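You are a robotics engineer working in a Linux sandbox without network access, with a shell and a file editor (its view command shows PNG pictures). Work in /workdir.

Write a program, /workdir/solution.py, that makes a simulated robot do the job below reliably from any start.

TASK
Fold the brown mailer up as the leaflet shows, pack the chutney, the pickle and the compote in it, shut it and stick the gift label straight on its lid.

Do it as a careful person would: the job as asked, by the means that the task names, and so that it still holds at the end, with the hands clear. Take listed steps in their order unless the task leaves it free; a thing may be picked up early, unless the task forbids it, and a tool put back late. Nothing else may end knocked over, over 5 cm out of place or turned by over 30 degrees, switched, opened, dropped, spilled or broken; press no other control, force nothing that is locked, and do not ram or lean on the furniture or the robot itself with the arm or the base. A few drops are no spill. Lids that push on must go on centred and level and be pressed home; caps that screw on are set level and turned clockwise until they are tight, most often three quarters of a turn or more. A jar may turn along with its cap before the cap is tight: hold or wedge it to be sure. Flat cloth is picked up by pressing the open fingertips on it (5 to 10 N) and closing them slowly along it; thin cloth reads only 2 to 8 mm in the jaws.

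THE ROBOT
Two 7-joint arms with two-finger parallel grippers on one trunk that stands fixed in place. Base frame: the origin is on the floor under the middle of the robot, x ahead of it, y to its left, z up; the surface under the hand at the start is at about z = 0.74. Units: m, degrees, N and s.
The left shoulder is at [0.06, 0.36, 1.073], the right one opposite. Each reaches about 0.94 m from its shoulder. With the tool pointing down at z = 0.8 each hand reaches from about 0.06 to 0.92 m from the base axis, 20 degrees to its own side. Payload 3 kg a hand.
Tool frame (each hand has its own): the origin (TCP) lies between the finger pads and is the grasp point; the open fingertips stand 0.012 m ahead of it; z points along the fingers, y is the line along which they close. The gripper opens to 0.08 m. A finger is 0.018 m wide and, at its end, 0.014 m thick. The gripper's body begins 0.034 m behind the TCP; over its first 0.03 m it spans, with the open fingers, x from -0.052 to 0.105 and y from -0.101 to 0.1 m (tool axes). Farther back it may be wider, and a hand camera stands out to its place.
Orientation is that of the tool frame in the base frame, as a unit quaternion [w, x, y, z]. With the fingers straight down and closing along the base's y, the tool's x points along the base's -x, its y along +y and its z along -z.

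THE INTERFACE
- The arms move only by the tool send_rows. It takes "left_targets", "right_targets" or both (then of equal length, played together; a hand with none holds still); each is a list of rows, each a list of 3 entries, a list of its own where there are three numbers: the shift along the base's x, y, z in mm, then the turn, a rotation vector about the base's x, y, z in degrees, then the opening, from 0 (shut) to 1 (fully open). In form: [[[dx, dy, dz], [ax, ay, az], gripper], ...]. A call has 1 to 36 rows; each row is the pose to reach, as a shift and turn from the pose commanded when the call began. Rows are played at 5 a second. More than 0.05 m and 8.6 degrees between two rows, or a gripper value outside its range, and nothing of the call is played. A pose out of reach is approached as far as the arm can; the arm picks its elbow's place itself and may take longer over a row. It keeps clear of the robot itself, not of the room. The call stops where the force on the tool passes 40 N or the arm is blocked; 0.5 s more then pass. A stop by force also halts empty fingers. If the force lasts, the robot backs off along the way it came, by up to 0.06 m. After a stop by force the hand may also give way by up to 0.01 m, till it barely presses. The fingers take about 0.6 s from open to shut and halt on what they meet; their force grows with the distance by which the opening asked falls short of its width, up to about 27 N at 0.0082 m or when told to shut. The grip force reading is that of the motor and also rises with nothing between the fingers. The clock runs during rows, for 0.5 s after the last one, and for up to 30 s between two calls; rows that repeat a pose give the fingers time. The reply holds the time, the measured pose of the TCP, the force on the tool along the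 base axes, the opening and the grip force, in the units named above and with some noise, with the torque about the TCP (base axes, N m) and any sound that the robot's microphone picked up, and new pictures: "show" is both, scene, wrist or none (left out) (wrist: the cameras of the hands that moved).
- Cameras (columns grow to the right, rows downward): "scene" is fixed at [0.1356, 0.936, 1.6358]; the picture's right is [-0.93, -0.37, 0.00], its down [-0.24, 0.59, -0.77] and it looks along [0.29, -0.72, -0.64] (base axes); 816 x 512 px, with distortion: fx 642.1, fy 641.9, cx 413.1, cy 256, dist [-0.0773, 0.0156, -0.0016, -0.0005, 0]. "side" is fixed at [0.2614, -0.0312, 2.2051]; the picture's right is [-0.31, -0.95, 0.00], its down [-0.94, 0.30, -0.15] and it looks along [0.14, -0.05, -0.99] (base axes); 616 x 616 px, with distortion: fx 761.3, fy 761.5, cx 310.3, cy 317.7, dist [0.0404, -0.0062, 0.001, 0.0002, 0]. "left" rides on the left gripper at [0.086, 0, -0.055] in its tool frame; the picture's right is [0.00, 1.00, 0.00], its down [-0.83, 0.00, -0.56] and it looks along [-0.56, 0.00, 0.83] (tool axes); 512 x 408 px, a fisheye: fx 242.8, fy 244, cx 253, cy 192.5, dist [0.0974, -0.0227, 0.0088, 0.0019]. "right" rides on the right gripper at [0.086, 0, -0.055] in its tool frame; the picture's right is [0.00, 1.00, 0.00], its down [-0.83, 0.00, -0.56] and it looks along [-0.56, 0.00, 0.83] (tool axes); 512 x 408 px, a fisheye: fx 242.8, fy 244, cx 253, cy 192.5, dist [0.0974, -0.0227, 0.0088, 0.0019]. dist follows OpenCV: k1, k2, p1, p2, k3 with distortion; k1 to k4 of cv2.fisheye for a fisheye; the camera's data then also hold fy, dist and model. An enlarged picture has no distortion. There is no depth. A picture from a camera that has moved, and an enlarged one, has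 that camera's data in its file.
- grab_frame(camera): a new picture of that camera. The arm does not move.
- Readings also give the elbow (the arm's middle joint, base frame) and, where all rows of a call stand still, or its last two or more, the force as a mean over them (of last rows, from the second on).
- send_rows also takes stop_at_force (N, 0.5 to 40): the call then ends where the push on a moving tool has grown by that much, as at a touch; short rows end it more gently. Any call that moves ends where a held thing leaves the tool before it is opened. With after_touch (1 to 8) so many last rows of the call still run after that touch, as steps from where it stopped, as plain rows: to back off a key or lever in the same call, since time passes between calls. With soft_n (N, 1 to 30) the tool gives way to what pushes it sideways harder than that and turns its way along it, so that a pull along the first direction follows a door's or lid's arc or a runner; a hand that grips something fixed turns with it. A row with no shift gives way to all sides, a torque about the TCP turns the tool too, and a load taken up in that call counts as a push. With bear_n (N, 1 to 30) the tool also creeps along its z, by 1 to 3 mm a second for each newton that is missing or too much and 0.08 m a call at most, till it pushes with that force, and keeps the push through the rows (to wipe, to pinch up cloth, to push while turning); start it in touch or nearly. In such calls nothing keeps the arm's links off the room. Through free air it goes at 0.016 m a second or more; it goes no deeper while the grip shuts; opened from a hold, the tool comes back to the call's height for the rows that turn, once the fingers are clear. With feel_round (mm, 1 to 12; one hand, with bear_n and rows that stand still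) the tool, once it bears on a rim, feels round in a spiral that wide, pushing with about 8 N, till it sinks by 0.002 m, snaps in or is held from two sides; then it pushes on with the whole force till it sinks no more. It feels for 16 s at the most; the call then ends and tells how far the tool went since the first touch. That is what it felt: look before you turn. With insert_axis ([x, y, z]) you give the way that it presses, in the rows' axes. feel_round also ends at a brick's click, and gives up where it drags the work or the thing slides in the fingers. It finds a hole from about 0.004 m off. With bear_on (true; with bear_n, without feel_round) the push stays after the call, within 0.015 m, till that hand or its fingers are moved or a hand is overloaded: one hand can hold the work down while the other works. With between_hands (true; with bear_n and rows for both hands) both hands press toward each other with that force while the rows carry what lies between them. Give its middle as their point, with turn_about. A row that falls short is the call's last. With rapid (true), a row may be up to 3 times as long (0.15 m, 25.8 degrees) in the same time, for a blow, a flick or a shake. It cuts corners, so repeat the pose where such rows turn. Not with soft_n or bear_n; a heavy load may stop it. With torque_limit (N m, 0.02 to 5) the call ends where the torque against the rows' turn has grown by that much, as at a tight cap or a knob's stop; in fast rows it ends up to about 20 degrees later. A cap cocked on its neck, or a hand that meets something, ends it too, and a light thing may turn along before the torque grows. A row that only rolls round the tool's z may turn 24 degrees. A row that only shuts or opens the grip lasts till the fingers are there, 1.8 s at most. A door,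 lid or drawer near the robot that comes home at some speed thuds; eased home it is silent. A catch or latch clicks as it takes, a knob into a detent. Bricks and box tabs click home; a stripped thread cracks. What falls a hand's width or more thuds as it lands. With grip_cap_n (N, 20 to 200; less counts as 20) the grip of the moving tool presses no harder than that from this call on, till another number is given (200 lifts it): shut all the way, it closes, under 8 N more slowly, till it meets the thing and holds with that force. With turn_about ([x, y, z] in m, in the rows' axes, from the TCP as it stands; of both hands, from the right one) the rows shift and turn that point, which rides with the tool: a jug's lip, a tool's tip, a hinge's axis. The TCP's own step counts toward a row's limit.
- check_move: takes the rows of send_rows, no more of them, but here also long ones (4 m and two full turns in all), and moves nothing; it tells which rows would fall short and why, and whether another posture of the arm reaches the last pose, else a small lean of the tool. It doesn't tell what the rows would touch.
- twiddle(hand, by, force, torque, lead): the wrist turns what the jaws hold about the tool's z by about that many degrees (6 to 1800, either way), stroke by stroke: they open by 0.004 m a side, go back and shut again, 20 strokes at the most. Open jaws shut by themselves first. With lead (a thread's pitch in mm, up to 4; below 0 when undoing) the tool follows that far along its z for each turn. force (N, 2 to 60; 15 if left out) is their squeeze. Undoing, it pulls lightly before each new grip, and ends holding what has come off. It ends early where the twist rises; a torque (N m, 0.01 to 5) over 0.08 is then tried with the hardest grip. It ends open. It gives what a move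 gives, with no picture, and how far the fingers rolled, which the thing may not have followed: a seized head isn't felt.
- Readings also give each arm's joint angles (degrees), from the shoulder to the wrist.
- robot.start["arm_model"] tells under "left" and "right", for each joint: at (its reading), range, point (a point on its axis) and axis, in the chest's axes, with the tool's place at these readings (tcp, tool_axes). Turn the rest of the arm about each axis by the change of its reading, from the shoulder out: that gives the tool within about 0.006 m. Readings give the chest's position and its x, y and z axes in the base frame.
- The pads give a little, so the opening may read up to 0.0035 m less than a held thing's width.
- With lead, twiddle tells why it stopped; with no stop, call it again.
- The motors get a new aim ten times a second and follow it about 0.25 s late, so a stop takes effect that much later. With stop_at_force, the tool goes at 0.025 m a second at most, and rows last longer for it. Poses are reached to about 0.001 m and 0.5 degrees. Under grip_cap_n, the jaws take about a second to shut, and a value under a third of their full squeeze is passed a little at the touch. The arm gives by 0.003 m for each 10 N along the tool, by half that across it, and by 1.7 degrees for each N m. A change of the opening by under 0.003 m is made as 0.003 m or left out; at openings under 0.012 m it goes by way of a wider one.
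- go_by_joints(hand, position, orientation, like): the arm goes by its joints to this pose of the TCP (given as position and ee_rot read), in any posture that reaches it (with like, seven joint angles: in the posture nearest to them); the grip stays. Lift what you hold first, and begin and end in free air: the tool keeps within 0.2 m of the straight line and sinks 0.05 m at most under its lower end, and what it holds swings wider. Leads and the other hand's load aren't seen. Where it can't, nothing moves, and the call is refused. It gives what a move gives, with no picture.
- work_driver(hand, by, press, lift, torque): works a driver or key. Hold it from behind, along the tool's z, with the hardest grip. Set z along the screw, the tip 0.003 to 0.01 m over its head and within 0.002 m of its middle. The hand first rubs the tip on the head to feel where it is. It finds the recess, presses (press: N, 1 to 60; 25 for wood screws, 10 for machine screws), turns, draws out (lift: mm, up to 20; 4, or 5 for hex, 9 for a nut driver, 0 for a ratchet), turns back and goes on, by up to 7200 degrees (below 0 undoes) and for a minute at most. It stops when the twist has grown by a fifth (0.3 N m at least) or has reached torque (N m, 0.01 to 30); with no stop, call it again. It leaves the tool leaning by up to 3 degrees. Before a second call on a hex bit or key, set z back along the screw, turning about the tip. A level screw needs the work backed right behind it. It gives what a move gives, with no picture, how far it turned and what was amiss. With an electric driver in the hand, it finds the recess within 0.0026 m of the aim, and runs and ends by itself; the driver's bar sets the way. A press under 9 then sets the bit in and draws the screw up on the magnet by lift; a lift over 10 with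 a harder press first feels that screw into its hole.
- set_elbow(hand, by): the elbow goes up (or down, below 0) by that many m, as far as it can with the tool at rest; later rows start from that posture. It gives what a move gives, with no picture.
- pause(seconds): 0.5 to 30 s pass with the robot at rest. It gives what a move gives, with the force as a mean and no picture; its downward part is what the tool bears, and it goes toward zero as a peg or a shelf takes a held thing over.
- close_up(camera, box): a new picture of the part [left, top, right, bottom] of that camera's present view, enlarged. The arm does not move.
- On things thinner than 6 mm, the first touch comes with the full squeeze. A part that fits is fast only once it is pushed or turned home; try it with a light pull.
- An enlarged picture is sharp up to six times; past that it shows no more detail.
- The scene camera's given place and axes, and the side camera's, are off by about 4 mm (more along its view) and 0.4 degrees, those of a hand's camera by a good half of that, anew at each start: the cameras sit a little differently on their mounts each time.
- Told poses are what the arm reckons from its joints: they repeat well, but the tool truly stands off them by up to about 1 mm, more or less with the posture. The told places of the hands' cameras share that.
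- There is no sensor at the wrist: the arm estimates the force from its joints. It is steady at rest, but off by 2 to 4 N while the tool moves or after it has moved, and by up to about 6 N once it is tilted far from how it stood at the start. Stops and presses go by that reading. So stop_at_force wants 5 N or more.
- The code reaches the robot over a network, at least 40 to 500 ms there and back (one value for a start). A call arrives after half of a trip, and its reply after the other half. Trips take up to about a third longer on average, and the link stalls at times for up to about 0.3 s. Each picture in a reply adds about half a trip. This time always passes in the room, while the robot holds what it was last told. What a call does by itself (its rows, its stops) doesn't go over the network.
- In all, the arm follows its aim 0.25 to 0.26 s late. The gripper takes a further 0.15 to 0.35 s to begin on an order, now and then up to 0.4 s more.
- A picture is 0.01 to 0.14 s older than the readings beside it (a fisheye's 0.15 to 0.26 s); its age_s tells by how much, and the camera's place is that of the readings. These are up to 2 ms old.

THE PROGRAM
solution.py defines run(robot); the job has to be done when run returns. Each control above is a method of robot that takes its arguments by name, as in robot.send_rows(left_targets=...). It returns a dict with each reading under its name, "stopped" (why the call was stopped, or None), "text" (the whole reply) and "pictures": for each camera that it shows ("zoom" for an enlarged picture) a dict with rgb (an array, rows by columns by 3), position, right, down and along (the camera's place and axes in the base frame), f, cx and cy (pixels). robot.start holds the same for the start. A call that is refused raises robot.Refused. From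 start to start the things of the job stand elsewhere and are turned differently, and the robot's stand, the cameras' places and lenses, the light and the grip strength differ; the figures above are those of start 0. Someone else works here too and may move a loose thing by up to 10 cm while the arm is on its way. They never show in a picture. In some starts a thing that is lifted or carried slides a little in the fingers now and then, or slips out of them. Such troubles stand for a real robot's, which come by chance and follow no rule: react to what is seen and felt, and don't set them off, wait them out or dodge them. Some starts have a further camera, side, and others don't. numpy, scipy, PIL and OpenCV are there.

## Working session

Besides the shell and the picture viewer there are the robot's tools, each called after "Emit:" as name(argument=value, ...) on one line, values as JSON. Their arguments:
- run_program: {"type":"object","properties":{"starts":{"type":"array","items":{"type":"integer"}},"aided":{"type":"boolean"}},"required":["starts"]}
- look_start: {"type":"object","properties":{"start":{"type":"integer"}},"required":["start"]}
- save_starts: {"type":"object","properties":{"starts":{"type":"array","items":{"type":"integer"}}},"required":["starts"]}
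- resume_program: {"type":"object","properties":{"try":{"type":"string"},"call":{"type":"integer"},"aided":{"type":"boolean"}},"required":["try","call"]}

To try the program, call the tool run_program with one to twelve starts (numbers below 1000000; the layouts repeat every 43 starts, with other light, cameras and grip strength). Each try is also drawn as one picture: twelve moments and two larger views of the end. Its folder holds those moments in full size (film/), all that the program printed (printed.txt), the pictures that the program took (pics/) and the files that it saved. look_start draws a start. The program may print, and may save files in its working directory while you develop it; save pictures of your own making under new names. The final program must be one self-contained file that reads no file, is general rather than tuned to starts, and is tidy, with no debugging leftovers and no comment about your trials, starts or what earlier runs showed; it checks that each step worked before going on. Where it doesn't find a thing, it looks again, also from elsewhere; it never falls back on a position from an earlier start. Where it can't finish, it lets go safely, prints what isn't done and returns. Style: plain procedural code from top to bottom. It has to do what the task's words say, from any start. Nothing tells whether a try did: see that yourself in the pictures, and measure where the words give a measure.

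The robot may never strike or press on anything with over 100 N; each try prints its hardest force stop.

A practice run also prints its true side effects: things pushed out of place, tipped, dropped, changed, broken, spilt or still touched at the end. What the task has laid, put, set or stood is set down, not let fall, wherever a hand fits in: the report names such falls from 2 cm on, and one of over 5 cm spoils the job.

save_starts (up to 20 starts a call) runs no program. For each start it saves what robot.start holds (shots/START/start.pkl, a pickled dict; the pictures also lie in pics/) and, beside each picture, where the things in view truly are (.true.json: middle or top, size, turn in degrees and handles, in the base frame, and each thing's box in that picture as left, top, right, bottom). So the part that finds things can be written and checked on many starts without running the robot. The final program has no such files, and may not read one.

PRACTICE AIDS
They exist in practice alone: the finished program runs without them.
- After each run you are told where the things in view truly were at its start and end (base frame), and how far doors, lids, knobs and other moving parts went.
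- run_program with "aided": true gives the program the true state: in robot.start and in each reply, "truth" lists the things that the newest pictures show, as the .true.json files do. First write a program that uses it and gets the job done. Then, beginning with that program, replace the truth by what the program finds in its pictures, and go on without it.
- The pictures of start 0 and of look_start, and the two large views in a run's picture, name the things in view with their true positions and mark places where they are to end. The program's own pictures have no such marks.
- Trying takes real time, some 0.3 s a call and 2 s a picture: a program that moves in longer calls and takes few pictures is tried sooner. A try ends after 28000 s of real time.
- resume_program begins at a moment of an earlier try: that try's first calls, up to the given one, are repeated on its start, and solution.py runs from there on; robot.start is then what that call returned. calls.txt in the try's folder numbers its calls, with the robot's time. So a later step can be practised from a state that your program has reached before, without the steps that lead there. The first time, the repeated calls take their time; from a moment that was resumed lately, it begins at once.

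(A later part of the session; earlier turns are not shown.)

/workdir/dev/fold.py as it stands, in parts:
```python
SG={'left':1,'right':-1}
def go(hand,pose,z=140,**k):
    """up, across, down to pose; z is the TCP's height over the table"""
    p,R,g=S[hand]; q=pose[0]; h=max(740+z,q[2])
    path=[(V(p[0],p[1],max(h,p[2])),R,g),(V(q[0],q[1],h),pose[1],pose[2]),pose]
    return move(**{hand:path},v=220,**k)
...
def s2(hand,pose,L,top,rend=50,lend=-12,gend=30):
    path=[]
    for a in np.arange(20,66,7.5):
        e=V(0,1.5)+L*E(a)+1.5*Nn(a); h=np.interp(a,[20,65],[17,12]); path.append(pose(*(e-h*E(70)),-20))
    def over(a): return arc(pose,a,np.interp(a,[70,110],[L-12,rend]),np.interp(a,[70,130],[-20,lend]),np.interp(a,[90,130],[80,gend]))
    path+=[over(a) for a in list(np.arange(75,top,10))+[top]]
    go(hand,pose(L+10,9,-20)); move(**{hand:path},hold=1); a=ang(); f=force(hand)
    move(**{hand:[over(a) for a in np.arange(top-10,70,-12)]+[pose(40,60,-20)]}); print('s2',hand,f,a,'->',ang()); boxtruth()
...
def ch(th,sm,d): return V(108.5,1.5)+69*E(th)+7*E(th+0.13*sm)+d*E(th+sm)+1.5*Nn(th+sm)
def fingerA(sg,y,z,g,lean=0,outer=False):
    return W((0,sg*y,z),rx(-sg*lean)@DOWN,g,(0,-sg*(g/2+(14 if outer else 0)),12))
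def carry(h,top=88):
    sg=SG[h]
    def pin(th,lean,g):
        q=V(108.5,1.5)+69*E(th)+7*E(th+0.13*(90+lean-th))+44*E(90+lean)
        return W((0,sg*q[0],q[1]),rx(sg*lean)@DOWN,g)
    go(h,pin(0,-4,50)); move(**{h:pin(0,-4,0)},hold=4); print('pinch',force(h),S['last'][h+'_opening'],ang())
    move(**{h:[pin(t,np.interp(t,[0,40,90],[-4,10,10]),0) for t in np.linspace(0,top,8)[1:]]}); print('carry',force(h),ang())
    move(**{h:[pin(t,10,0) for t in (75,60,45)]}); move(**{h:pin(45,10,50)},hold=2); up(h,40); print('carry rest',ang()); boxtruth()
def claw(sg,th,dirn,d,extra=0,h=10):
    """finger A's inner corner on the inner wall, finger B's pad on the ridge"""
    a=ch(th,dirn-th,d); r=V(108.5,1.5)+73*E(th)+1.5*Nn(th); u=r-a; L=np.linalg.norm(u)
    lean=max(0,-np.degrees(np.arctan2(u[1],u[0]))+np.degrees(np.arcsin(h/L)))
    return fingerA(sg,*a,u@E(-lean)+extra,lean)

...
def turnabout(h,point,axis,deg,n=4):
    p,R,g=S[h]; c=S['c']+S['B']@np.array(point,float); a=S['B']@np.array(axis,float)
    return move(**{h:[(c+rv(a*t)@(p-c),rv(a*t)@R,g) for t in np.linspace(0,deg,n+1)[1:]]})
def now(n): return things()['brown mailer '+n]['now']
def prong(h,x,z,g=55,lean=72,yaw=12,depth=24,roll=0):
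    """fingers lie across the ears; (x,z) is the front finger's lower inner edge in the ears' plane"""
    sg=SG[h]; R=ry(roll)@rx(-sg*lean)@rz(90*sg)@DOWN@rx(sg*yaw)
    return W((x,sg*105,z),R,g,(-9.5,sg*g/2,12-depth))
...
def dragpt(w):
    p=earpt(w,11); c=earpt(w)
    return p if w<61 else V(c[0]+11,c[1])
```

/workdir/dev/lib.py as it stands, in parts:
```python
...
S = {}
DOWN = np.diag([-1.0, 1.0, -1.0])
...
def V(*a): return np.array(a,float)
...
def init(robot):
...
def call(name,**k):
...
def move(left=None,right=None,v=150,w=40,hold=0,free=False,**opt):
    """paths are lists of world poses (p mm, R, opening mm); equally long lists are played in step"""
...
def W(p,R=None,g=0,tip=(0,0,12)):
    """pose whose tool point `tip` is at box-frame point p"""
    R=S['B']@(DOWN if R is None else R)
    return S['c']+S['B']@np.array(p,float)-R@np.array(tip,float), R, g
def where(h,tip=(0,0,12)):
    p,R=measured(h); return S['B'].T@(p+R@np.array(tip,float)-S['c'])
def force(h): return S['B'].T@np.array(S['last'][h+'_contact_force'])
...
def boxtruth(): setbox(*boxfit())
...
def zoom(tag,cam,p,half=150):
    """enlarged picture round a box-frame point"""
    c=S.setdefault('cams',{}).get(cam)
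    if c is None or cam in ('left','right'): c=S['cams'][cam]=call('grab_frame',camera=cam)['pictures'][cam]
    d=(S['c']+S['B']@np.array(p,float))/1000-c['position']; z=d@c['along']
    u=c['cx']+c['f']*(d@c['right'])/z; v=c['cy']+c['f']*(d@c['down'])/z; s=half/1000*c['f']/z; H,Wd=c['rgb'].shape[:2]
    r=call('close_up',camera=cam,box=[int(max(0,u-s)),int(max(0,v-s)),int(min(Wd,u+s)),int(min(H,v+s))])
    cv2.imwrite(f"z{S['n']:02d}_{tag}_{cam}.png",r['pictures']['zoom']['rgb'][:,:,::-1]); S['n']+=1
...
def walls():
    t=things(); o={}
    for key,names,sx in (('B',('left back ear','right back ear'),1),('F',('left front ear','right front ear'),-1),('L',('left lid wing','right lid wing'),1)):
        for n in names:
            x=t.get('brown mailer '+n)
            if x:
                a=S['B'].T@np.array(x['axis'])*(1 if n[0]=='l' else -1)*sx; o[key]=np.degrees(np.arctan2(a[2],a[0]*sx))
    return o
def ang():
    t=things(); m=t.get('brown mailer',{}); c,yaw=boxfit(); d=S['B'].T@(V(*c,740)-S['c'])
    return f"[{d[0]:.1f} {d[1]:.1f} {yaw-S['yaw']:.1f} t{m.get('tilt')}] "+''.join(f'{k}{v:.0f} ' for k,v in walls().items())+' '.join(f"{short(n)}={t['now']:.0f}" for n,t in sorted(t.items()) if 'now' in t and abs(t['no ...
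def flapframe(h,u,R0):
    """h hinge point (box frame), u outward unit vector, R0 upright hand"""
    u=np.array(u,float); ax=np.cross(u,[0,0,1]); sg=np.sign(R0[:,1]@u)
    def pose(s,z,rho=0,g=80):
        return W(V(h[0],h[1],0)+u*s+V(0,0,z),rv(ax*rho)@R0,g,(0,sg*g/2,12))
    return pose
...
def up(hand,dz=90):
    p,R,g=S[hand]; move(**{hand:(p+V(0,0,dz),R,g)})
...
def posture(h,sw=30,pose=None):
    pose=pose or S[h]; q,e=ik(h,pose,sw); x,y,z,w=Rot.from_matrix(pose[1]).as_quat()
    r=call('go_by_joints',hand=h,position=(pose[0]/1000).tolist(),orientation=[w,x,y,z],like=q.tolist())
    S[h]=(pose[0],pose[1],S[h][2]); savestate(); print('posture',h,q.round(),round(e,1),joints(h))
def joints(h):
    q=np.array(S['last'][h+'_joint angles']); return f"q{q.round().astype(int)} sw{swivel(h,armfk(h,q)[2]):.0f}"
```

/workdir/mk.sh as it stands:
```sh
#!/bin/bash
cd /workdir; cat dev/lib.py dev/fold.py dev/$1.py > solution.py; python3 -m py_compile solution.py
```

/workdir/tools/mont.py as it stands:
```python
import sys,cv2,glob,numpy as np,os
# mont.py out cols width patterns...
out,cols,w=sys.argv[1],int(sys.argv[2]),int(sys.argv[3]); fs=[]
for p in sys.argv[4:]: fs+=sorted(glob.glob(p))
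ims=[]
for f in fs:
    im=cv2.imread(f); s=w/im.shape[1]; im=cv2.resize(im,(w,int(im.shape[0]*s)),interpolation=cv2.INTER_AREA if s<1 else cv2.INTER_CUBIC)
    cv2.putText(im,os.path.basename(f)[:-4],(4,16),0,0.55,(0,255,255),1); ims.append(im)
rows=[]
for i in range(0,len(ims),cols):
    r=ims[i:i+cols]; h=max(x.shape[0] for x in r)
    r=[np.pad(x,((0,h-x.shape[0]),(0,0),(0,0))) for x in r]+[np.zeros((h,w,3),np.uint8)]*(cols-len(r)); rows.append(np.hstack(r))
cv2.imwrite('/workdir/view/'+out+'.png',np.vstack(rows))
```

View /workdir/view/m.png

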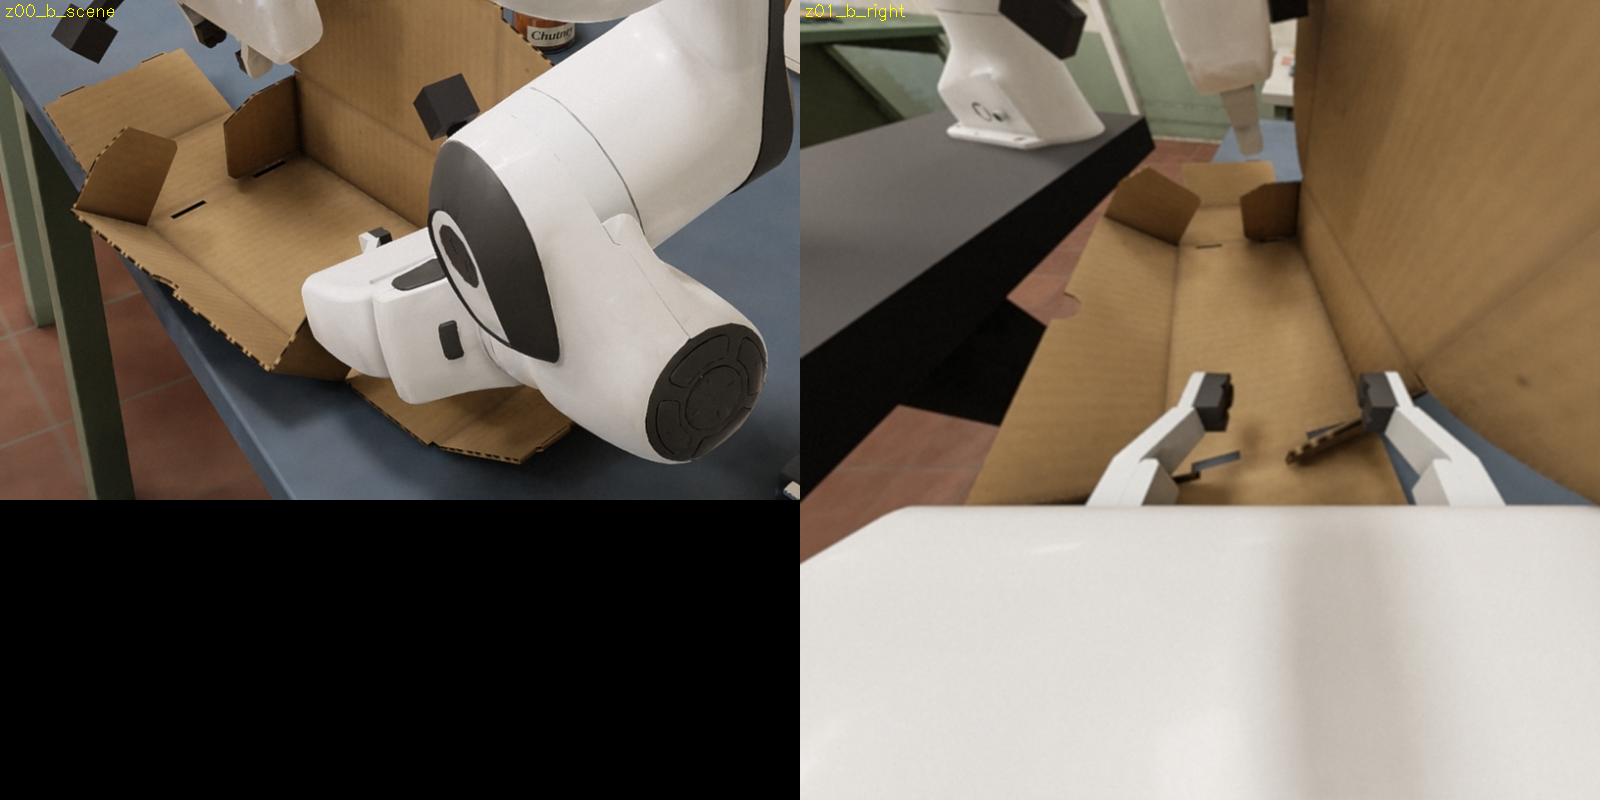

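```bash
cd /workdir && sed -i 's/def prong(h,x,z,g=55,lean=72,yaw=12,depth=24,roll=0)/def prong(h,x,z,g=55,lean=78,yaw=0,depth=9,roll=0)/; s/p=earpt(w,11); c=earpt(w)/p=earpt(w,9); c=earpt(w)/; s/V(c\[0\]+11,c\[1\])/V(c[0]+9,c[1])/' dev/fold.py && cat > dev/e17.py <<'E'
def run(robot):
    init(robot); call('grab_frame',camera='side'); boxtruth(); print(ang())
    turnabout('left',(66.5,0,1.5),(0,-1,0),91-walls()['B']); print(force('left'),ang()); boxtruth()
    up('right',110); w0=walls()['F']; x,z=dragpt(w0); p=prong('right',x,z+25); p1=(p[0]+S['B']@V(0,-70,40),p[1],p[2])
    posture('right',10,p1); move(right=[p1,p]); f0=force('right'); print(f0,ang(),joints('right')); boxtruth(); w0=walls()['F']; x,z=dragpt(w0)
    for dz in (0,-2,-3.5):
        move(right=prong('right',x,z+dz),v=60); print(dz,force('right')-f0,force('left'),ang())
        if force('right')[2]-f0[2]>7: break
    zoom('a','right',(-60,-100,60),60)
    for seg in ((45,50),(55,60),(67,74,80),(85,90)):
        r=move(right=[prong('right',*(dragpt(w)+V(0,dz))) for w in seg],v=50); print(seg[-1],force('right')-f0,force('left'),ang())
        if r['stopped']: return
    for d in (2,4,6):
        if force('right')[2]-f0[2]>18: break
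        move(right=prong('right',*(dragpt(90)+V(0,dz-d))),v=30); print(d,force('right')-f0,S['last']['right_torque'],force('left'),ang())
    p,R,g=S['left']; move(left=(p,R,40),hold=3); print('open',force('right'),ang()); up('left',70); print('up',force('right'),ang(),joints('left'))
    zoom('b','scene',(0,-100,60),150); zoom('b','right',(0,-100,60),60)
E
./mk.sh e17
```

```text
(no output)
```

Emit:
resume_program(try="029_start12", call=76, aided=true)

```text
start 12: the program ran to its end; ended at 196 s after 21 calls; force stops 0; side effects: jam box right front ear is still touched; jam box right back ear is still touched; picture: runs/038_start12/film.png
truly, at the start (base frame, m): brown mailer middle [0.461, -0.05, 0.741], turned -81.0 degrees; chutney middle [0.749, 0.117, 0.762], turned -11.0 degrees; brown mailer inside top [0.465, -0.05, 0.743], turned -81.0 degrees; pickle middle [0.563, 0.342, 0.762], turned -173.0 degrees; compote middle [0.644, 0.242, 0.762], turned -111.0 degrees; gift label middle [0.583, -0.459, 0.815], turned -76.0 degrees; brown mailer left inner wall middle [0.426, 0.165, 0.742], turned to 0.0 degrees (shut 90.0, open 0.0); brown mailer left back ear middle [0.538, 0.099, 0.742], turned to 0.0 degrees (shut 90.0, open 0.0); brown mailer left wall top middle [0.432, 0.128, 0.742], turned to 0.0 degrees (shut 90.0, open 0.0); brown mailer left outer wall middle [0.438, 0.091, 0.742], turned to 0.0 degrees (shut 90.0, open 0.0); brown mailer right wall top middle [0.491, -0.229, 0.742], turned to 0.0 degrees (shut 90.0, open 0.0); brown mailer right outer wall middle [0.485, -0.191, 0.742], turned to 0.0 degrees (shut 90.0, open 0.0); brown mailer right inner wall middle [0.497, -0.265, 0.742], turned to 0.0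 degrees (shut 90.0, open 0.0); brown mailer left lid wing middle [0.64, 0.104, 0.742], turned to 0.0 degrees (shut 90.0, open 0.0); brown mailer right front ear middle [0.385, -0.2, 0.741], turned to 0.0 degrees (shut 90.0, open 0.0); brown mailer right back ear middle [0.582, -0.167, 0.742], turned to 0.0 degrees (shut 90.0, open 0.0)
truly, at the end (base frame, m): brown mailer middle [0.463, -0.052, 0.741], turned -78.0 degrees; chutney middle [0.749, 0.118, 0.762], turned -11.0 degrees; brown mailer inside top [0.467, -0.051, 0.743], turned -78.0 degrees; pickle middle [0.563, 0.342, 0.762], turned -173.0 degrees; compote middle [0.644, 0.242, 0.762], turned -111.0 degrees; gift label middle [0.583, -0.459, 0.815], turned -76.0 degrees; brown mailer right back ear middle [0.52, -0.146, 0.774], turned to 91.1 degrees (shut 90.0, open 0.0); brown mailer right front ear middle [0.446, -0.163, 0.778], turned to 88.8 degrees (shut 90.0, open 0.0); brown mailer left lid wing middle [0.5, 0.082, 0.877], turned to 1.2 degrees (shut 90.0, open 0.0); brown mailer left back ear middle [0.475, 0.059, 0.774], turned to 89.1 degrees (shut 90.0, open 0.0); brown mailer right outer wall middle [0.493, -0.191, 0.742], turned to 0.0 degrees (shut 90.0, open 0.0); brown mailer right lid wing middle [0.555, -0.158, 0.877], turned to -1.4 degrees (shut 90.0, open 0.0); brown mailer left front ear middle [0.4, 0.044, 0.778], turned to 86.0 degrees (shut 90.0, open 0.0); brown mailer right wall top middle [0.502, -0.228, 0.742], turned to 0.5 degrees (shut 90.0, open 0.0); brown mailer lid middle [0.527, -0.038, 0.875], turned to -1.4 degrees (shut 90.0, open 0.0); brown mailer left outer wall middle [0.432, 0.088, 0.742], turned to 0.1 degrees (shut 90.0, open 0.0)
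truly, parts that move: brown mailer left inner wall turns from 90 (shut) to 0 (open) degrees: 0 at the start, 0 to 27.9 on the way, 27.9 at the end; brown mailer left back ear turns from 90 (shut) to 0 (open) degrees: 0 at the start, 0 to 90.4 on the way, 89.1 at the end; brown mailer left wall top turns from 90 (shut) to 0 (open) degrees: 0 at the start, 0 to 0.5 on the way, 0.5 at the end; brown mailer left outer wall turns from 90 (shut) to 0 (open) degrees: 0 at the start, 0 to 0.1 on the way, 0.1 at the end; brown mailer right wall top turns from 90 (shut) to 0 (open) degrees: 0 at the start, 0 to 0.5 on the way, 0.5 at the end; brown mailer right outer wall turns from 90 (shut) to 0 (open) degrees: 0 at the start, 0 to 0 on the way, 0 at the end; brown mailer right inner wall turns from 90 (shut) to 0 (open) degrees: 0 at the start, 0 to 26.6 on the way, 26.6 at the end; brown mailer left lid wing turns from 90 (shut) to 0 (open) degrees: 0 at the start, 0 to 1.2 on the way, 1.2 at the end
resume match 0.506449510224529
[0.0 0.0 0.0 t0] B78 F39 L78 riw=27
[6.4 0.6 9.2] [0.0 0.0 0.0 t0] B89 F38 L89 riw=27
posture right [-38.  21.  28. 142.  61.  77.  22.] 0.0 q[-38  21  28 142  61  77  22] sw10
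[-0.7  0.5  1. ] [-1.9 -0.4 -0.2 t0] B90 F38 L89 BACK=90 liw=28 q[-32  28  32 143  69  68  17] sw15
0 [ 0.5 -0.4 -1. ] [ 0.2  0.5 10. ] [0.0 0.0 0.0 t0] B90 F38 L89 BACK=90 liw=28
-2 [ 1.  -0.3  3.6] [0.7 0.5 9.5] [0.0 0.0 0.0 t0] B90 F38 L90 BACK=90 liw=28
-3.5 [ 0.7 -0.2  6.8] [ 0.8  0.6 10. ] [0.0 0.0 0.0 t0] B90 F38 L90 BACK=90 liw=28
50 [-3.5 -0.2  6.5] [1.4 3.4 8.2] [3.1 0.1 1.5 t0] B90 F43 L90 BACK=90 lfe=87 liw=28
60 [-0.8  0.4 10.3] [-1.3  3.2  5.7] [4.1 -0.1 1.5 t0] B92 F52 L92 lfe=86 liw=28
80 [ 0.1 -2.4 10.6] [-1.   3.5  6.3] [4.2 -0.0 1.5 t0] B92 F72 L89 lfe=86 rfe=88 rlw=-5
90 [ 1.3 -1.2 15.3] [-1.2  3.4  6.2] [4.2 -0.0 1.5 t0] B92 F83 L90 lfe=86 rfe=88
2 [ 1.9 -1.6 20.4] [-0.43, 0.6, -0.03] [-0.4  3.1  6. ] [4.2 -0.0 1.5 t0] B92 F84 L90 lfe=86 rfe=88
open [ 3.6 -0.1 22.1] [3.8 0.1 1.7 t0] B91 F84 L89 lfe=86
up [ 4.4 -0.3 21.8] [3.9 0.1 1.7 t0] B91 F84 L89 lfe=86 q[ 60  14 -22 142 -20  16  69] sw-5
```

```bash
cd /workdir
cat >> dev/fold.py <<'E'
def prongs(h='right'):
    up(h,110); w0=walls()['F']; x,z=dragpt(w0); p=prong(h,x,z+25); p1=(p[0]+S['B']@V(0,70*SG[h],40),p[1],p[2])
    posture(h,10,p1); move(**{h:[p1,p]}); f0=force(h); boxtruth(); w0=walls()['F']; x,z=dragpt(w0)
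    move(**{h:prong(h,x,z-5.5)},v=40); print('press',force(h)-f0,ang())
    move(**{h:[prong(h,*(dragpt(w)+V(0,-5.5))) for w in np.linspace(w0,90,9)[1:]]},v=60); print('drag',force(h)-f0,ang())
    x,z=dragpt(90); move(**{h:prong(h,x+5,z-6.5,g=47)},hold=3); print('close',force(h)-f0,ang())
E
cat > dev/e18.py <<'E'
def run(robot):
    init(robot); call('grab_frame',camera='side'); boxtruth(); print(ang())
    turnabout('left',(66.5,0,1.5),(0,-1,0),91-walls()['B']); print(force('left'),ang()); boxtruth()
    prongs()
    p,R,g=S['left']; move(left=(p,R,40),hold=3); up('left',70); print('up',force('right'),ang(),joints('left')); boxtruth()
    h='left'; sg=1
    s2(h,flapframe((0,sg*184.5),(0,sg,0),DOWN),66,160,lend=-16,gend=10); print(force('right'))
    carry(h); print(force('right'))
    zoom('b','right',(0,100,60),150)
    go(h,fingerA(sg,195,100,66,40))
    move(**{h:[fingerA(sg,*ch(44,d-44,50),66,40) for d in (100,115,130,146)]}); print('A',force(h),ang())
    move(**{h:claw(sg,48,148,48)},hold=2); print('claw',force(h),ang())
    for t,d in ((65,158),(80,170),(88,185)):
        move(**{h:claw(sg,t,d,48)}); print(t,force(h),ang())
    zoom('b','right',(0,100,60),150)
    for dirn,d in ((205,46),(225,46),(243,50)):
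        r=move(**{h:claw(sg,90,dirn,d)},v=60); print(dirn,force(h),ang())
        if r['stopped']: return
    zoom('b','right',(0,100,60),150)
    for g,z in ((20,33),(13,33),(0,33),(0,30),(0,27),(0,24)):
        r=move(**{h:W((0,sg*(110.5-max(g,10)/2),z),DOWN,g)},v=60,hold=2); print(g,z,force(h),S['last'][h+'_opening'],ang())
        if r['stopped']: break
    zoom('b','right',(0,100,60),150)
    p,R,_=S[h]; move(**{h:(p,R,40)},hold=3); print('open',ang()); up(h); print('end',ang())
    zoom('a','scene',(0,100,30),130); zoom('b','right',(0,100,60),150)
E
./mk.sh e18
```

```text
(no output)
```

Emit:
resume_program(try="029_start12", call=76, aided=true)

```text
start 12: the program ran to its end; ended at 240 s after 48 calls; force stops 0; side effects: jam box right front ear is still touched; jam box right back ear is still touched; picture: runs/039_start12/film.png
truly, at the start (base frame, m): brown mailer middle [0.461, -0.05, 0.741], turned -81.0 degrees; chutney middle [0.749, 0.117, 0.762], turned -11.0 degrees; brown mailer inside top [0.465, -0.05, 0.743], turned -81.0 degrees; pickle middle [0.563, 0.342, 0.762], turned -173.0 degrees; compote middle [0.644, 0.242, 0.762], turned -111.0 degrees; gift label middle [0.583, -0.459, 0.815], turned -76.0 degrees; brown mailer left inner wall middle [0.426, 0.165, 0.742], turned to 0.0 degrees (shut 90.0, open 0.0); brown mailer left back ear middle [0.538, 0.099, 0.742], turned to 0.0 degrees (shut 90.0, open 0.0); brown mailer left wall top middle [0.432, 0.128, 0.742], turned to 0.0 degrees (shut 90.0, open 0.0); brown mailer left outer wall middle [0.438, 0.091, 0.742], turned to 0.0 degrees (shut 90.0, open 0.0); brown mailer right wall top middle [0.491, -0.229, 0.742], turned to 0.0 degrees (shut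 90.0, open 0.0); brown mailer right outer wall middle [0.485, -0.191, 0.742], turned to 0.0 degrees (shut 90.0, open 0.0); brown mailer right inner wall middle [0.497, -0.265, 0.742], turned to 0.0 degrees (shut 90.0, open 0.0); brown mailer left lid wing middle [0.64, 0.104, 0.742], turned to 0.0 degrees (shut 90.0, open 0.0); brown mailer right front ear middle [0.385, -0.2, 0.741], turned to 0.0 degrees (shut 90.0, open 0.0); brown mailer right back ear middle [0.582, -0.167, 0.742], turned to 0.0 degrees (shut 90.0, open 0.0)
truly, at the end (base frame, m): brown mailer middle [0.459, -0.045, 0.742], turned -79.0 degrees; chutney middle [0.749, 0.118, 0.762], turned -11.0 degrees; brown mailer inside top [0.462, -0.044, 0.743], turned -79.0 degrees; pickle middle [0.563, 0.342, 0.762], turned -173.0 degrees; compote middle [0.644, 0.242, 0.762], turned -111.0 degrees; gift label middle [0.583, -0.459, 0.815], turned -76.0 degrees; brown mailer right back ear middle [0.518, -0.145, 0.776], turned to 80.0 degrees (shut 90.0, open 0.0); brown mailer left inner wall middle [0.435, 0.074, 0.817], turned to 72.9 degrees (shut 90.0, open 0.0); brown mailer right front ear middle [0.441, -0.161, 0.777], turned to 79.7 degrees (shut 90.0, open 0.0); brown mailer left lid wing middle [0.506, 0.09, 0.877], turned to 1.2 degrees (shut 90.0, open 0.0); brown mailer right outer wall middle [0.486, -0.185, 0.742], turned to 0.7 degrees (shut 90.0, open 0.0); brown mailer left wall top middle [0.429, 0.104, 0.8], turned to 31.9 degrees (shut 90.0, open 0.0); brown mailer right lid wing middle [0.555, -0.151, 0.876], turned to -0.9 degrees (shut 90.0, open 0.0); brown mailer left back ear middle [0.475, 0.066, 0.777], turned to 89.4 degrees (shut 90.0, open 0.0); brown mailer left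 front ear middle [0.399, 0.052, 0.778], turned to 88.0 degrees (shut 90.0, open 0.0); brown mailer left outer wall middle [0.433, 0.083, 0.769], turned to 51.5 degrees (shut 90.0, open 0.0)
truly, parts that move: brown mailer left inner wall turns from 90 (shut) to 0 (open) degrees: 0 at the start, 0 to 154.3 on the way, 72.9 at the end; brown mailer left back ear turns from 90 (shut) to 0 (open) degrees: 0 at the start, 0 to 90.6 on the way, 89.4 at the end; brown mailer left wall top turns from 90 (shut) to 0 (open) degrees: 0 at the start, -2.5 to 59.9 on the way, 31.9 at the end; brown mailer left outer wall turns from 90 (shut) to 0 (open) degrees: 0 at the start, 0 to 90.5 on the way, 51.5 at the end; brown mailer right wall top turns from 90 (shut) to 0 (open) degrees: 0 at the start, 0 to 0.5 on the way, 0.5 at the end; brown mailer right outer wall turns from 90 (shut) to 0 (open) degrees: 0 at the start, 0 to 1 on the way, 0.7 at the end; brown mailer right inner wall turns from 90 (shut) to 0 (open) degrees: 0 at the start, 0 to 26.6 on the way, 26.6 at the end; brown mailer left lid wing turns from 90 (shut) to 0 (open) degrees: 0 at the start, 0 to 1.2 on the way, 1.2 at the end
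resume match 0.506449510224529
[0.0 0.0 0.0 t0] B78 F39 L78 riw=27
[6.4 0.6 9.2] [0.0 0.0 0.0 t0] B89 F38 L89 riw=27
posture right [-38.  21.  28. 142.  61.  77.  22.] 0.0 q[-38  21  29 142  61  78  22] sw10
press [-0.5 -0.5 17.4] [0.1 0.3 0.0 t1] B91 F36 L91 BACK=90 liw=28
drag [-2.7 -0.6 22.7] [3.5 0.6 0.8 t0] B92 F85 L91 lfe=88 rbe=94
close [ 2.  -0.5 17.6] [3.1 0.7 0.7 t0] B92 F90 L91 lfe=88 rbe=93
up [ 1.3  0.3 18.5] [2.8 0.7 0.8 t0] B92 F91 L91 lfe=88 rbe=93 q[ 59  14 -21 142 -19  16  69] sw-5
  STOP stopped in row 18 (left hand): the held thing left the tool; the commanded pose is now the
s2 left [ 0.5 -1.3  2.2] [-0.2 1.0 0.1 t0] B91 F89 L90 liw=154 lwt=6 rfe=88 -> [-0.2 8.2 0.1 t0] B88 F86 L88 liw=82 rbe=80 rfe=79
[-0.2  1.   9.4]
pinch [-0.6 -1.1 -0.5] 0.003 [-0.1 -0.0 0.1 t0] B88 F86 L88 liw=83 lwt=2 rbe=80 rfe=79
carry [-0.2  2.4  0.1] [0.0 -4.1 0.1 t0] B88 F85 L88 liw=19 low=84 lwt=-2 rbe=86 rfe=85
carry rest [0.5 -4.0 -0.1 t0] B88 F85 L88 liw=59 low=38 rbe=86 rfe=84 riw=27
[0.3 1.4 9.4]
A [-0.8  0.8  0.1] [-0.1 -0.1 -0.1 t0] B88 F85 L88 liw=97 low=45 lwt=4 rbe=86 rfe=84
claw [-0.9 -0.7 -1.3] [-0.1 -0.1 -0.1 t0] B88 F85 L88 liw=96 low=48 lwt=3 rbe=86 rfe=84
65 [0.5 1.4 0.5] [-0.1 -0.1 -0.1 t0] B88 F85 L88 liw=89 low=66 lwt=3 rbe=85 rfe=84
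80 [-0.4  1.  -1.4] [-0.4 -0.0 0.1 t0] B88 F85 L88 liw=86 low=81 lwt=3 rbe=85 rfe=84
88 [-1.6  0.8  0. ] [-0.4 -0.0 0.1 t0] B88 F85 L88 liw=93 low=88 lwt=4 rbe=85 rfe=84
205 [-0.9  1.4  1.2] [-0.4 -0.0 0.1 t0] B88 F85 L88 liw=110 low=89 lwt=5 rbe=85 rfe=84
225 [0.1 1.5 2.1] [-0.4 -0.3 0.2 t0] B88 F85 L88 liw=128 low=89 lwt=7 rbe=86 rfe=84
243 [-2.5 -1.4  3.3] [-0.5 -0.6 0.2 t0] B88 F85 L87 liw=137 low=90 lwt=14 rbe=86 rfe=84
20 33 [ 0.4 -2.2  2.3] 0.0222 [-0.6 2.0 -0.0 t0] B88 F85 L87 liw=134 low=90 lwt=25 rbe=82 rfe=81
13 33 [-1.3  3.2  0.6] 0.0162 [-1.0 4.1 0.1 t0] B88 F85 L87 liw=129 low=90 lwt=38 rbe=79 rfe=79
0 33 [-0.5  4.2  0.1] 0.0096 [-0.8 3.1 0.2 t0] B88 F85 L87 liw=124 low=90 lwt=53 rbe=80 rfe=80
0 30 [-2.   6.8  7.9] 0.009 [-0.9 2.6 0.2 t0] B88 F85 L88 liw=122 low=90 lwt=58 rbe=80 rfe=80
0 27 [-4.   9.2 17.1] 0.009 [-0.9 2.6 0.2 t0] B88 F85 L88 liw=120 low=90 lwt=59 rbe=80 rfe=80
0 24 [-5.5 11.1 25.7] 0.009 [-0.9 2.6 0.2 t0] B88 F85 L88 liw=120 low=90 lwt=60 rbe=80 rfe=80
open [-0.9 2.6 0.2 t0] B88 F85 L87 liw=113 low=89 lwt=44 rbe=80 rfe=80
end [-1.1 3.5 0.1 t0] B87 F85 L87 lfe=88 liw=73 low=52 lwt=32 rbe=80 rfe=80
```

```bash
cd /workdir && python3 tools/mont.py m 3 600 'runs/039_start12/z*.png'; grep -o '"stopped": "[^"]*"' runs/039_start12/log.jsonl
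```

```text
"stopped": "stopped in row 18 (left hand): the held thing left the tool; the commanded pose is now the measured one"
```

View /workdir/view/m.png

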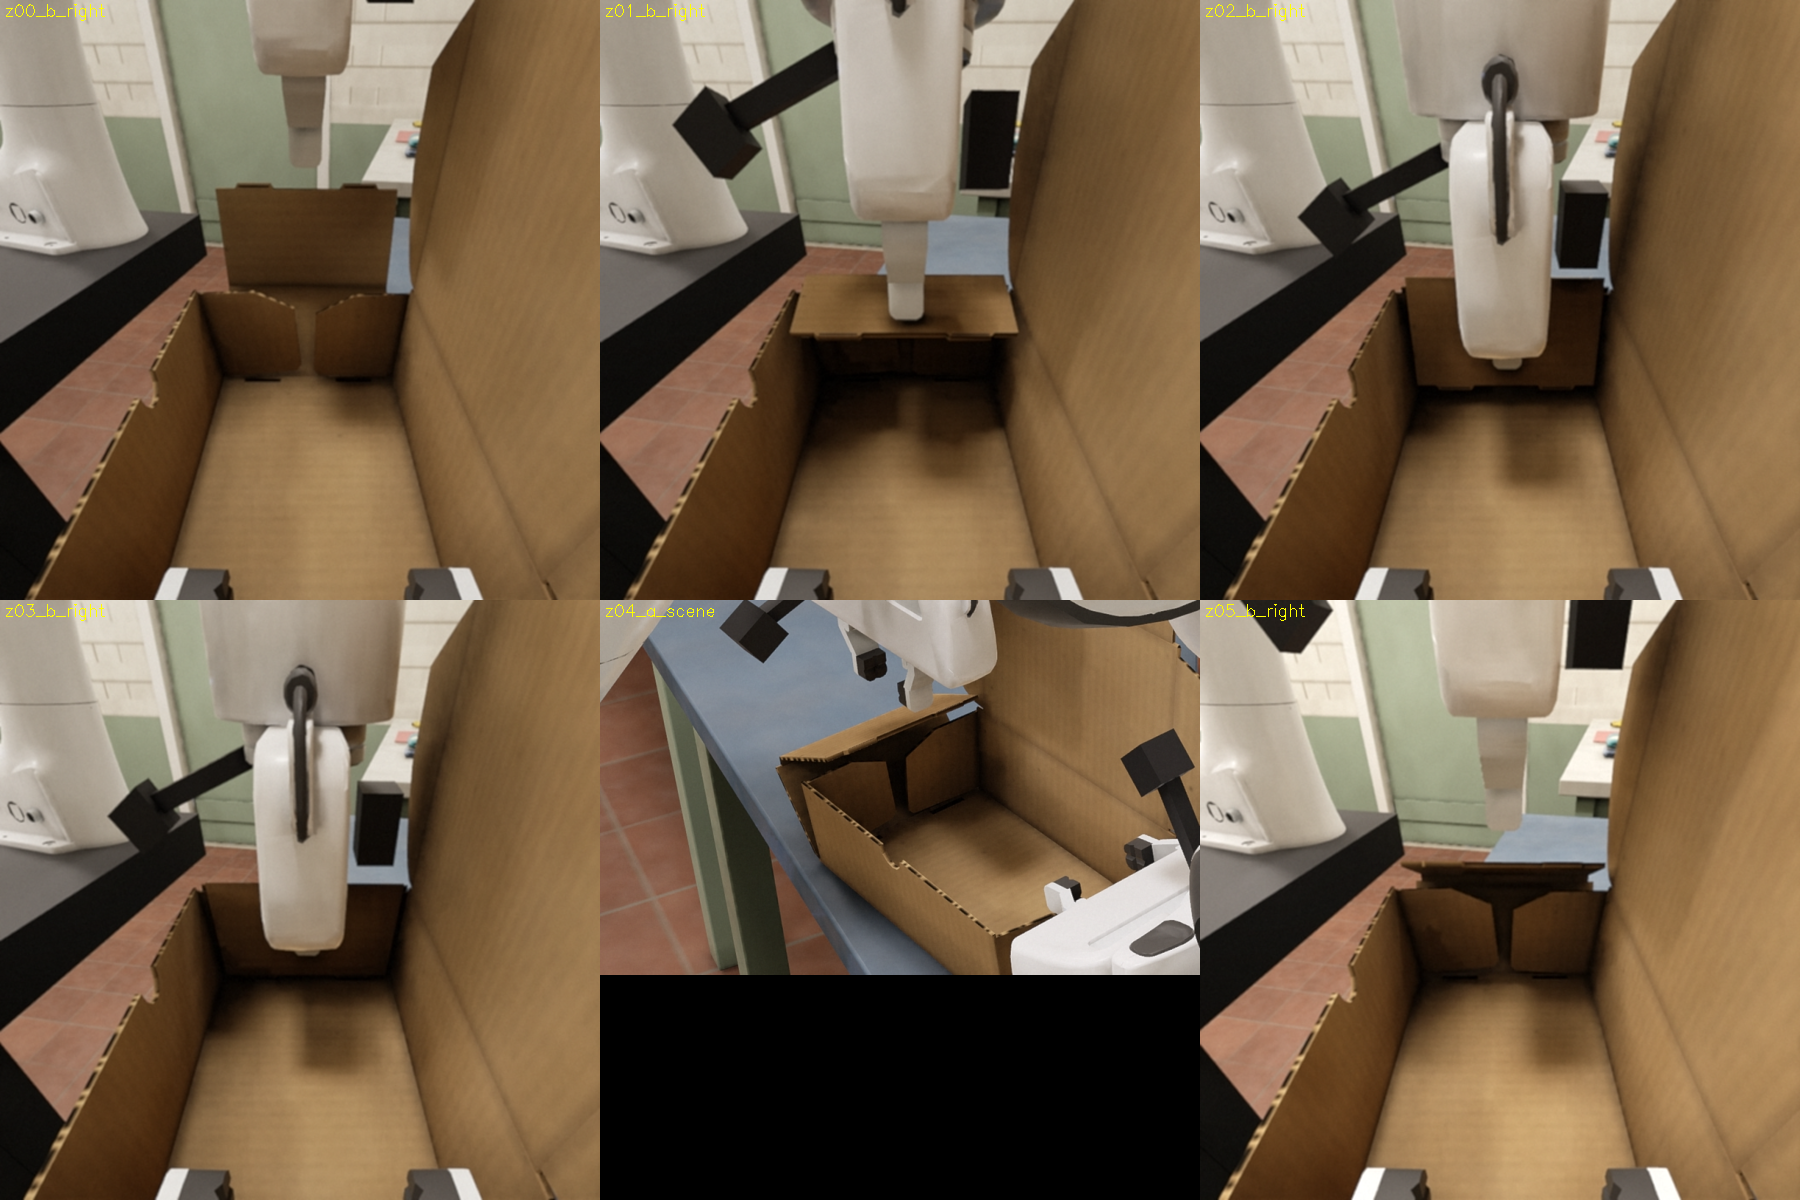

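```bash
cd /workdir && sed -n 74,100p runs/039_start12/calls.txt | cut -c1-150
```

```text
74 169.6 s send_rows
75 171.7 s send_rows
76 173.9 s send_rows
77 174.1 s grab_frame
78 175.6 s send_rows
79 177.0 s send_rows
80 180.7 s go_by_joints
81 182.6 s send_rows
82 184.0 s send_rows
83 186.2 s send_rows
84 187.7 s send_rows
85 190.0 s send_rows
86 191.2 s send_rows
87 193.5 s send_rows
88 198.5 s send_rows
89 200.7 s send_rows
90 202.8 s send_rows
91 205.2 s send_rows
92 207.3 s send_rows
93 208.5 s send_rows
94 210.3 s send_rows
95 211.3 s send_rows
96 211.4 s grab_frame
97 211.6 s close_up
98 215.6 s send_rows
99 217.3 s send_rows
100 218.7 s send_rows
```

```bash
cd /workdir && cat > dev/e19.py <<'E'
def run(robot):
    init(robot); call('grab_frame',camera='side'); boxtruth(); print(ang(),force('right'))
    h='left'; sg=1
    s2(h,flapframe((0,sg*184.5),(0,sg,0),DOWN),66,150,lend=-25,gend=80); print(force('right'))
    carry(h); print(force('right'))
    go(h,fingerA(sg,195,100,66,40))
    move(**{h:[fingerA(sg,*ch(44,d-44,50),66,40) for d in (100,115,130,146)]+[claw(sg,48,148,48)]*2}); print('claw',force(h),ang())
    move(**{h:[claw(sg,t,d,48) for t,d in ((65,158),(80,170),(88,185))]}); print(force(h),ang())
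    move(**{h:[claw(sg,90,dirn,d) for dirn,d in ((205,46),(225,46),(243,50))]},v=60); print(force(h),ang())
    for g,z in ((20,33),(14,33),(14,29),(14,26),(14,23),(11,23),(11,20),(8,20)):
        r=move(**{h:W((0,sg*(110-max(g,10)/2),z),DOWN,g)},v=60,hold=2); print(g,z,force(h),where(h),S['last'][h+'_opening'],S['last'][h+'_grasp_force'],ang())
        if r['stopped']: break
    zoom('b','right',(0,100,60),150)
    p,R,_=S[h]; move(**{h:(p,R,40)},hold=3); print('open',ang()); up(h); print('end',ang())
    zoom('a','scene',(0,100,30),130); zoom('b','right',(0,100,60),150)
E
./mk.sh e19
```

```text
(no output)
```

Emit:
resume_program(try="039_start12", call=86, aided=true)

```text
start 12: the program ran to its end; ended at 235 s after 30 calls; force stops 0; side effects: jam box right front ear is still touched; jam box right back ear is still touched; picture: runs/040_start12/film.png
truly, at the start (base frame, m): brown mailer middle [0.461, -0.05, 0.741], turned -81.0 degrees; chutney middle [0.749, 0.117, 0.762], turned -11.0 degrees; brown mailer inside top [0.465, -0.05, 0.743], turned -81.0 degrees; pickle middle [0.563, 0.342, 0.762], turned -173.0 degrees; compote middle [0.644, 0.242, 0.762], turned -111.0 degrees; gift label middle [0.583, -0.459, 0.815], turned -76.0 degrees; brown mailer left inner wall middle [0.426, 0.165, 0.742], turned to 0.0 degrees (shut 90.0, open 0.0); brown mailer left back ear middle [0.538, 0.099, 0.742], turned to 0.0 degrees (shut 90.0, open 0.0); brown mailer left wall top middle [0.432, 0.128, 0.742], turned to 0.0 degrees (shut 90.0, open 0.0); brown mailer left outer wall middle [0.438, 0.091, 0.742], turned to 0.0 degrees (shut 90.0, open 0.0); brown mailer right wall top middle [0.491, -0.229, 0.742], turned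 to 0.0 degrees (shut 90.0, open 0.0); brown mailer right outer wall middle [0.485, -0.191, 0.742], turned to 0.0 degrees (shut 90.0, open 0.0); brown mailer right inner wall middle [0.497, -0.265, 0.742], turned to 0.0 degrees (shut 90.0, open 0.0); brown mailer left lid wing middle [0.64, 0.104, 0.742], turned to 0.0 degrees (shut 90.0, open 0.0); brown mailer right front ear middle [0.385, -0.2, 0.741], turned to 0.0 degrees (shut 90.0, open 0.0); brown mailer right back ear middle [0.582, -0.167, 0.742], turned to 0.0 degrees (shut 90.0, open 0.0)
truly, at the end (base frame, m): brown mailer middle [0.46, -0.052, 0.741], turned -79.0 degrees; chutney middle [0.749, 0.118, 0.762], turned -11.0 degrees; brown mailer inside top [0.464, -0.051, 0.743], turned -79.0 degrees; pickle middle [0.563, 0.342, 0.762], turned -173.0 degrees; compote middle [0.644, 0.242, 0.762], turned -111.0 degrees; gift label middle [0.583, -0.459, 0.815], turned -76.0 degrees; brown mailer right back ear middle [0.515, -0.146, 0.774], turned to 92.9 degrees (shut 90.0, open 0.0); brown mailer left wall top middle [0.436, 0.068, 0.812], turned to 28.4 degrees (shut 90.0, open 0.0); brown mailer right front ear middle [0.445, -0.162, 0.775], turned to 88.9 degrees (shut 90.0, open 0.0); brown mailer left inner wall middle [0.443, 0.035, 0.807], turned to 88.9 degrees (shut 90.0, open 0.0); brown mailer left lid wing middle [0.499, 0.082, 0.876], turned to -1.4 degrees (shut 90.0, open 0.0); brown mailer right outer wall middle [0.488, -0.192, 0.742], turned to 0.4 degrees (shut 90.0, open 0.0); brown mailer right lid wing middle [0.547, -0.16, 0.877], turned to -0.9 degrees (shut 90.0, open 0.0); brown mailer left outer wall middle [0.438, 0.062, 0.775], turned to 77.7 degrees (shut 90.0, open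 0.0); brown mailer left back ear middle [0.474, 0.058, 0.774], turned to 89.4 degrees (shut 90.0, open 0.0); brown mailer left front ear middle [0.404, 0.044, 0.775], turned to 89.9 degrees (shut 90.0, open 0.0)
truly, parts that move: brown mailer left inner wall turns from 90 (shut) to 0 (open) degrees: 0 at the start, 0 to 140.7 on the way, 88.9 at the end; brown mailer left back ear turns from 90 (shut) to 0 (open) degrees: 0 at the start, 0 to 90.6 on the way, 89.4 at the end; brown mailer left wall top turns from 90 (shut) to 0 (open) degrees: 0 at the start, -2.7 to 52.6 on the way, 28.4 at the end; brown mailer left outer wall turns from 90 (shut) to 0 (open) degrees: 0 at the start, 0 to 90.5 on the way, 77.7 at the end; brown mailer right wall top turns from 90 (shut) to 0 (open) degrees: 0 at the start, 0 to 0.5 on the way, 0.5 at the end; brown mailer right outer wall turns from 90 (shut) to 0 (open) degrees: 0 at the start, 0 to 0.7 on the way, 0.4 at the end; brown mailer right inner wall turns from 90 (shut) to 0 (open) degrees: 0 at the start, 0 to 26.6 on the way, 26.6 at the end; brown mailer left lid wing turns from 90 (shut) to 0 (open) degrees: 0 at the start, -4.5 to 1.2 on the way, -1.4 at the end
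resume match 0.2828427124746482
[0.0 0.0 0.0 t0] B92 F91 L91 lfe=88 rbe=93 [ 1.3  0.3 18.5]
s2 left [-1.3  2.1  0.4] [0.1 -0.0 0.1 t0] B92 F91 L91 lfe=88 liw=141 low=2 lwt=10 rbe=93 -> [0.0 0.0 -0.0 t0] B92 F91 L91 lfe=88 liw=72 rbe=93
[ 1.4  0.1 18. ]
pinch [-0.3  0.3 -0.2] 0.003 [-0.3 0.0 0.1 t0] B92 F91 L91 lfe=88 liw=83 lwt=2 rbe=93
carry [0.9 4.3 0.5] [-0.2 -0.0 0.3 t0] B92 F91 L91 liw=17 llw=-4 low=87 lwt=-3 rbe=94
carry rest [0.3 0.1 -0.2 t0] B92 F91 L91 BACK=92 liw=54 rbe=93 riw=27
[ 1.6  0.4 18.5]
claw [-0.5  0.1 -0.6] [-0.3 -0.1 0.3 t0] B92 F91 L91 liw=94 low=49 lwt=5 rbe=93
[-0.8  2.9  0.3] [-0.3 -0.1 0.3 t0] B92 F91 L91 liw=92 llw=-3 low=89 lwt=4 rbe=94
[ 0.5 -1.6  2.5] [-0.4 -1.1 0.3 t0] B91 F91 L90 liw=140 low=90 lwt=10 rbe=94
20 33 [ 1.  -5.  -0.2] [-0.1 98.7 33. ] 0.0228 9.9 [-0.7 -0.0 0.2 t0] B91 F91 L90 liw=137 low=90 lwt=21 rbe=93
14 33 [ 0.2 -4.7  0.4] [  0.1 101.3  33. ] 0.0174 14.6 [-0.7 -0.0 0.2 t0] B91 F91 L90 liw=132 low=90 lwt=32 rbe=93
14 29 [-2.9  0.6 10.1] [  0.1 102.3  32.4] 0.0159 9.7 [-0.7 -0.0 0.2 t0] B91 F91 L90 liw=130 low=90 lwt=38 rbe=93
14 26 [-0.8  1.9 10.5] [  0.4 102.8  29.9] 0.0153 5.0 [-0.7 -0.0 0.2 t0] B91 F91 L90 liw=127 low=90 lwt=42 rbe=93
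14 23 [-2.6  3.9 19.1] [  0.6 102.7  29.8] 0.0156 5.1 [-0.7 -0.0 0.2 t0] B91 F91 L90 liw=126 low=90 lwt=44 rbe=93
11 23 [-3.5  1.7 19.2] [  0.9 103.6  29.6] 0.0135 12.4 [-0.7 -0.0 0.2 t0] B91 F91 L90 liw=126 low=90 lwt=46 rbe=93
11 20 [-4.4  1.8 26.7] [  1.  103.7  29.4] 0.0135 8.9 [-0.7 -0.0 0.2 t0] B91 F91 L90 liw=125 low=90 lwt=48 rbe=93
8 20 [-3.9  4.2 26.1] [  0.9 105.   29. ] 0.0111 12.8 [-0.7 -0.0 0.2 t0] B91 F91 L90 liw=124 low=90 lwt=52 rbe=93
open [-0.7 -0.0 0.2 t0] B91 F91 L90 liw=114 low=90 lwt=45 rbe=93
end [-0.6 -0.0 0.3 t0] B92 F90 L91 liw=89 low=78 lwt=28 rbe=93
```

```bash
cd /workdir && sed -n 95,120p runs/040_start12/calls.txt | cut -c1-150 | tr '\n' ';'; cat > dev/e20.py <<'E'
def run(robot):
    init(robot); call('grab_frame',camera='side'); boxtruth(); print(ang(),force('right'))
    h='left'; sg=1
    for g,y,z in ((0,105,29),(0,105,25),(0,105,21),(0,103,18),(9,103,18),(0,104,18),(9,106,18),(0,105,18)):
        r=move(**{h:W((0,sg*y,z),DOWN,g)},v=60,hold=3); print(g,z,force(h),where(h),S['last'][h+'_opening'],S['last'][h+'_grasp_force'],ang())
        if r['stopped']: break
    print(r['text'])
    zoom('b','right',(0,100,30),80)
    p,R,_=S[h]; move(**{h:(p,R,40)},hold=3); print('open',ang()); up(h); print('end',ang())
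E
./mk.sh e20
```

```text
95 209.7 s send_rows;96 210.7 s send_rows;97 213.5 s send_rows;98 215.7 s send_rows;99 217.7 s send_rows;100 220.0 s send_rows;101 221.3 s send_rows;102 222.5 s send_rows;103 223.7 s send_rows;104 224.9 s send_rows;105 226.2 s send_rows;106 227.4 s send_rows;107 228.6 s send_rows;108 230.1 s send_rows;109 230.2 s grab_frame;110 230.4 s close_up;111 233.1 s send_rows;112 234.3 s send_rows;113 234.5 s grab_frame;114 234.7 s close_up;115 234.9 s grab_frame;116 235.1 s close_up;
```

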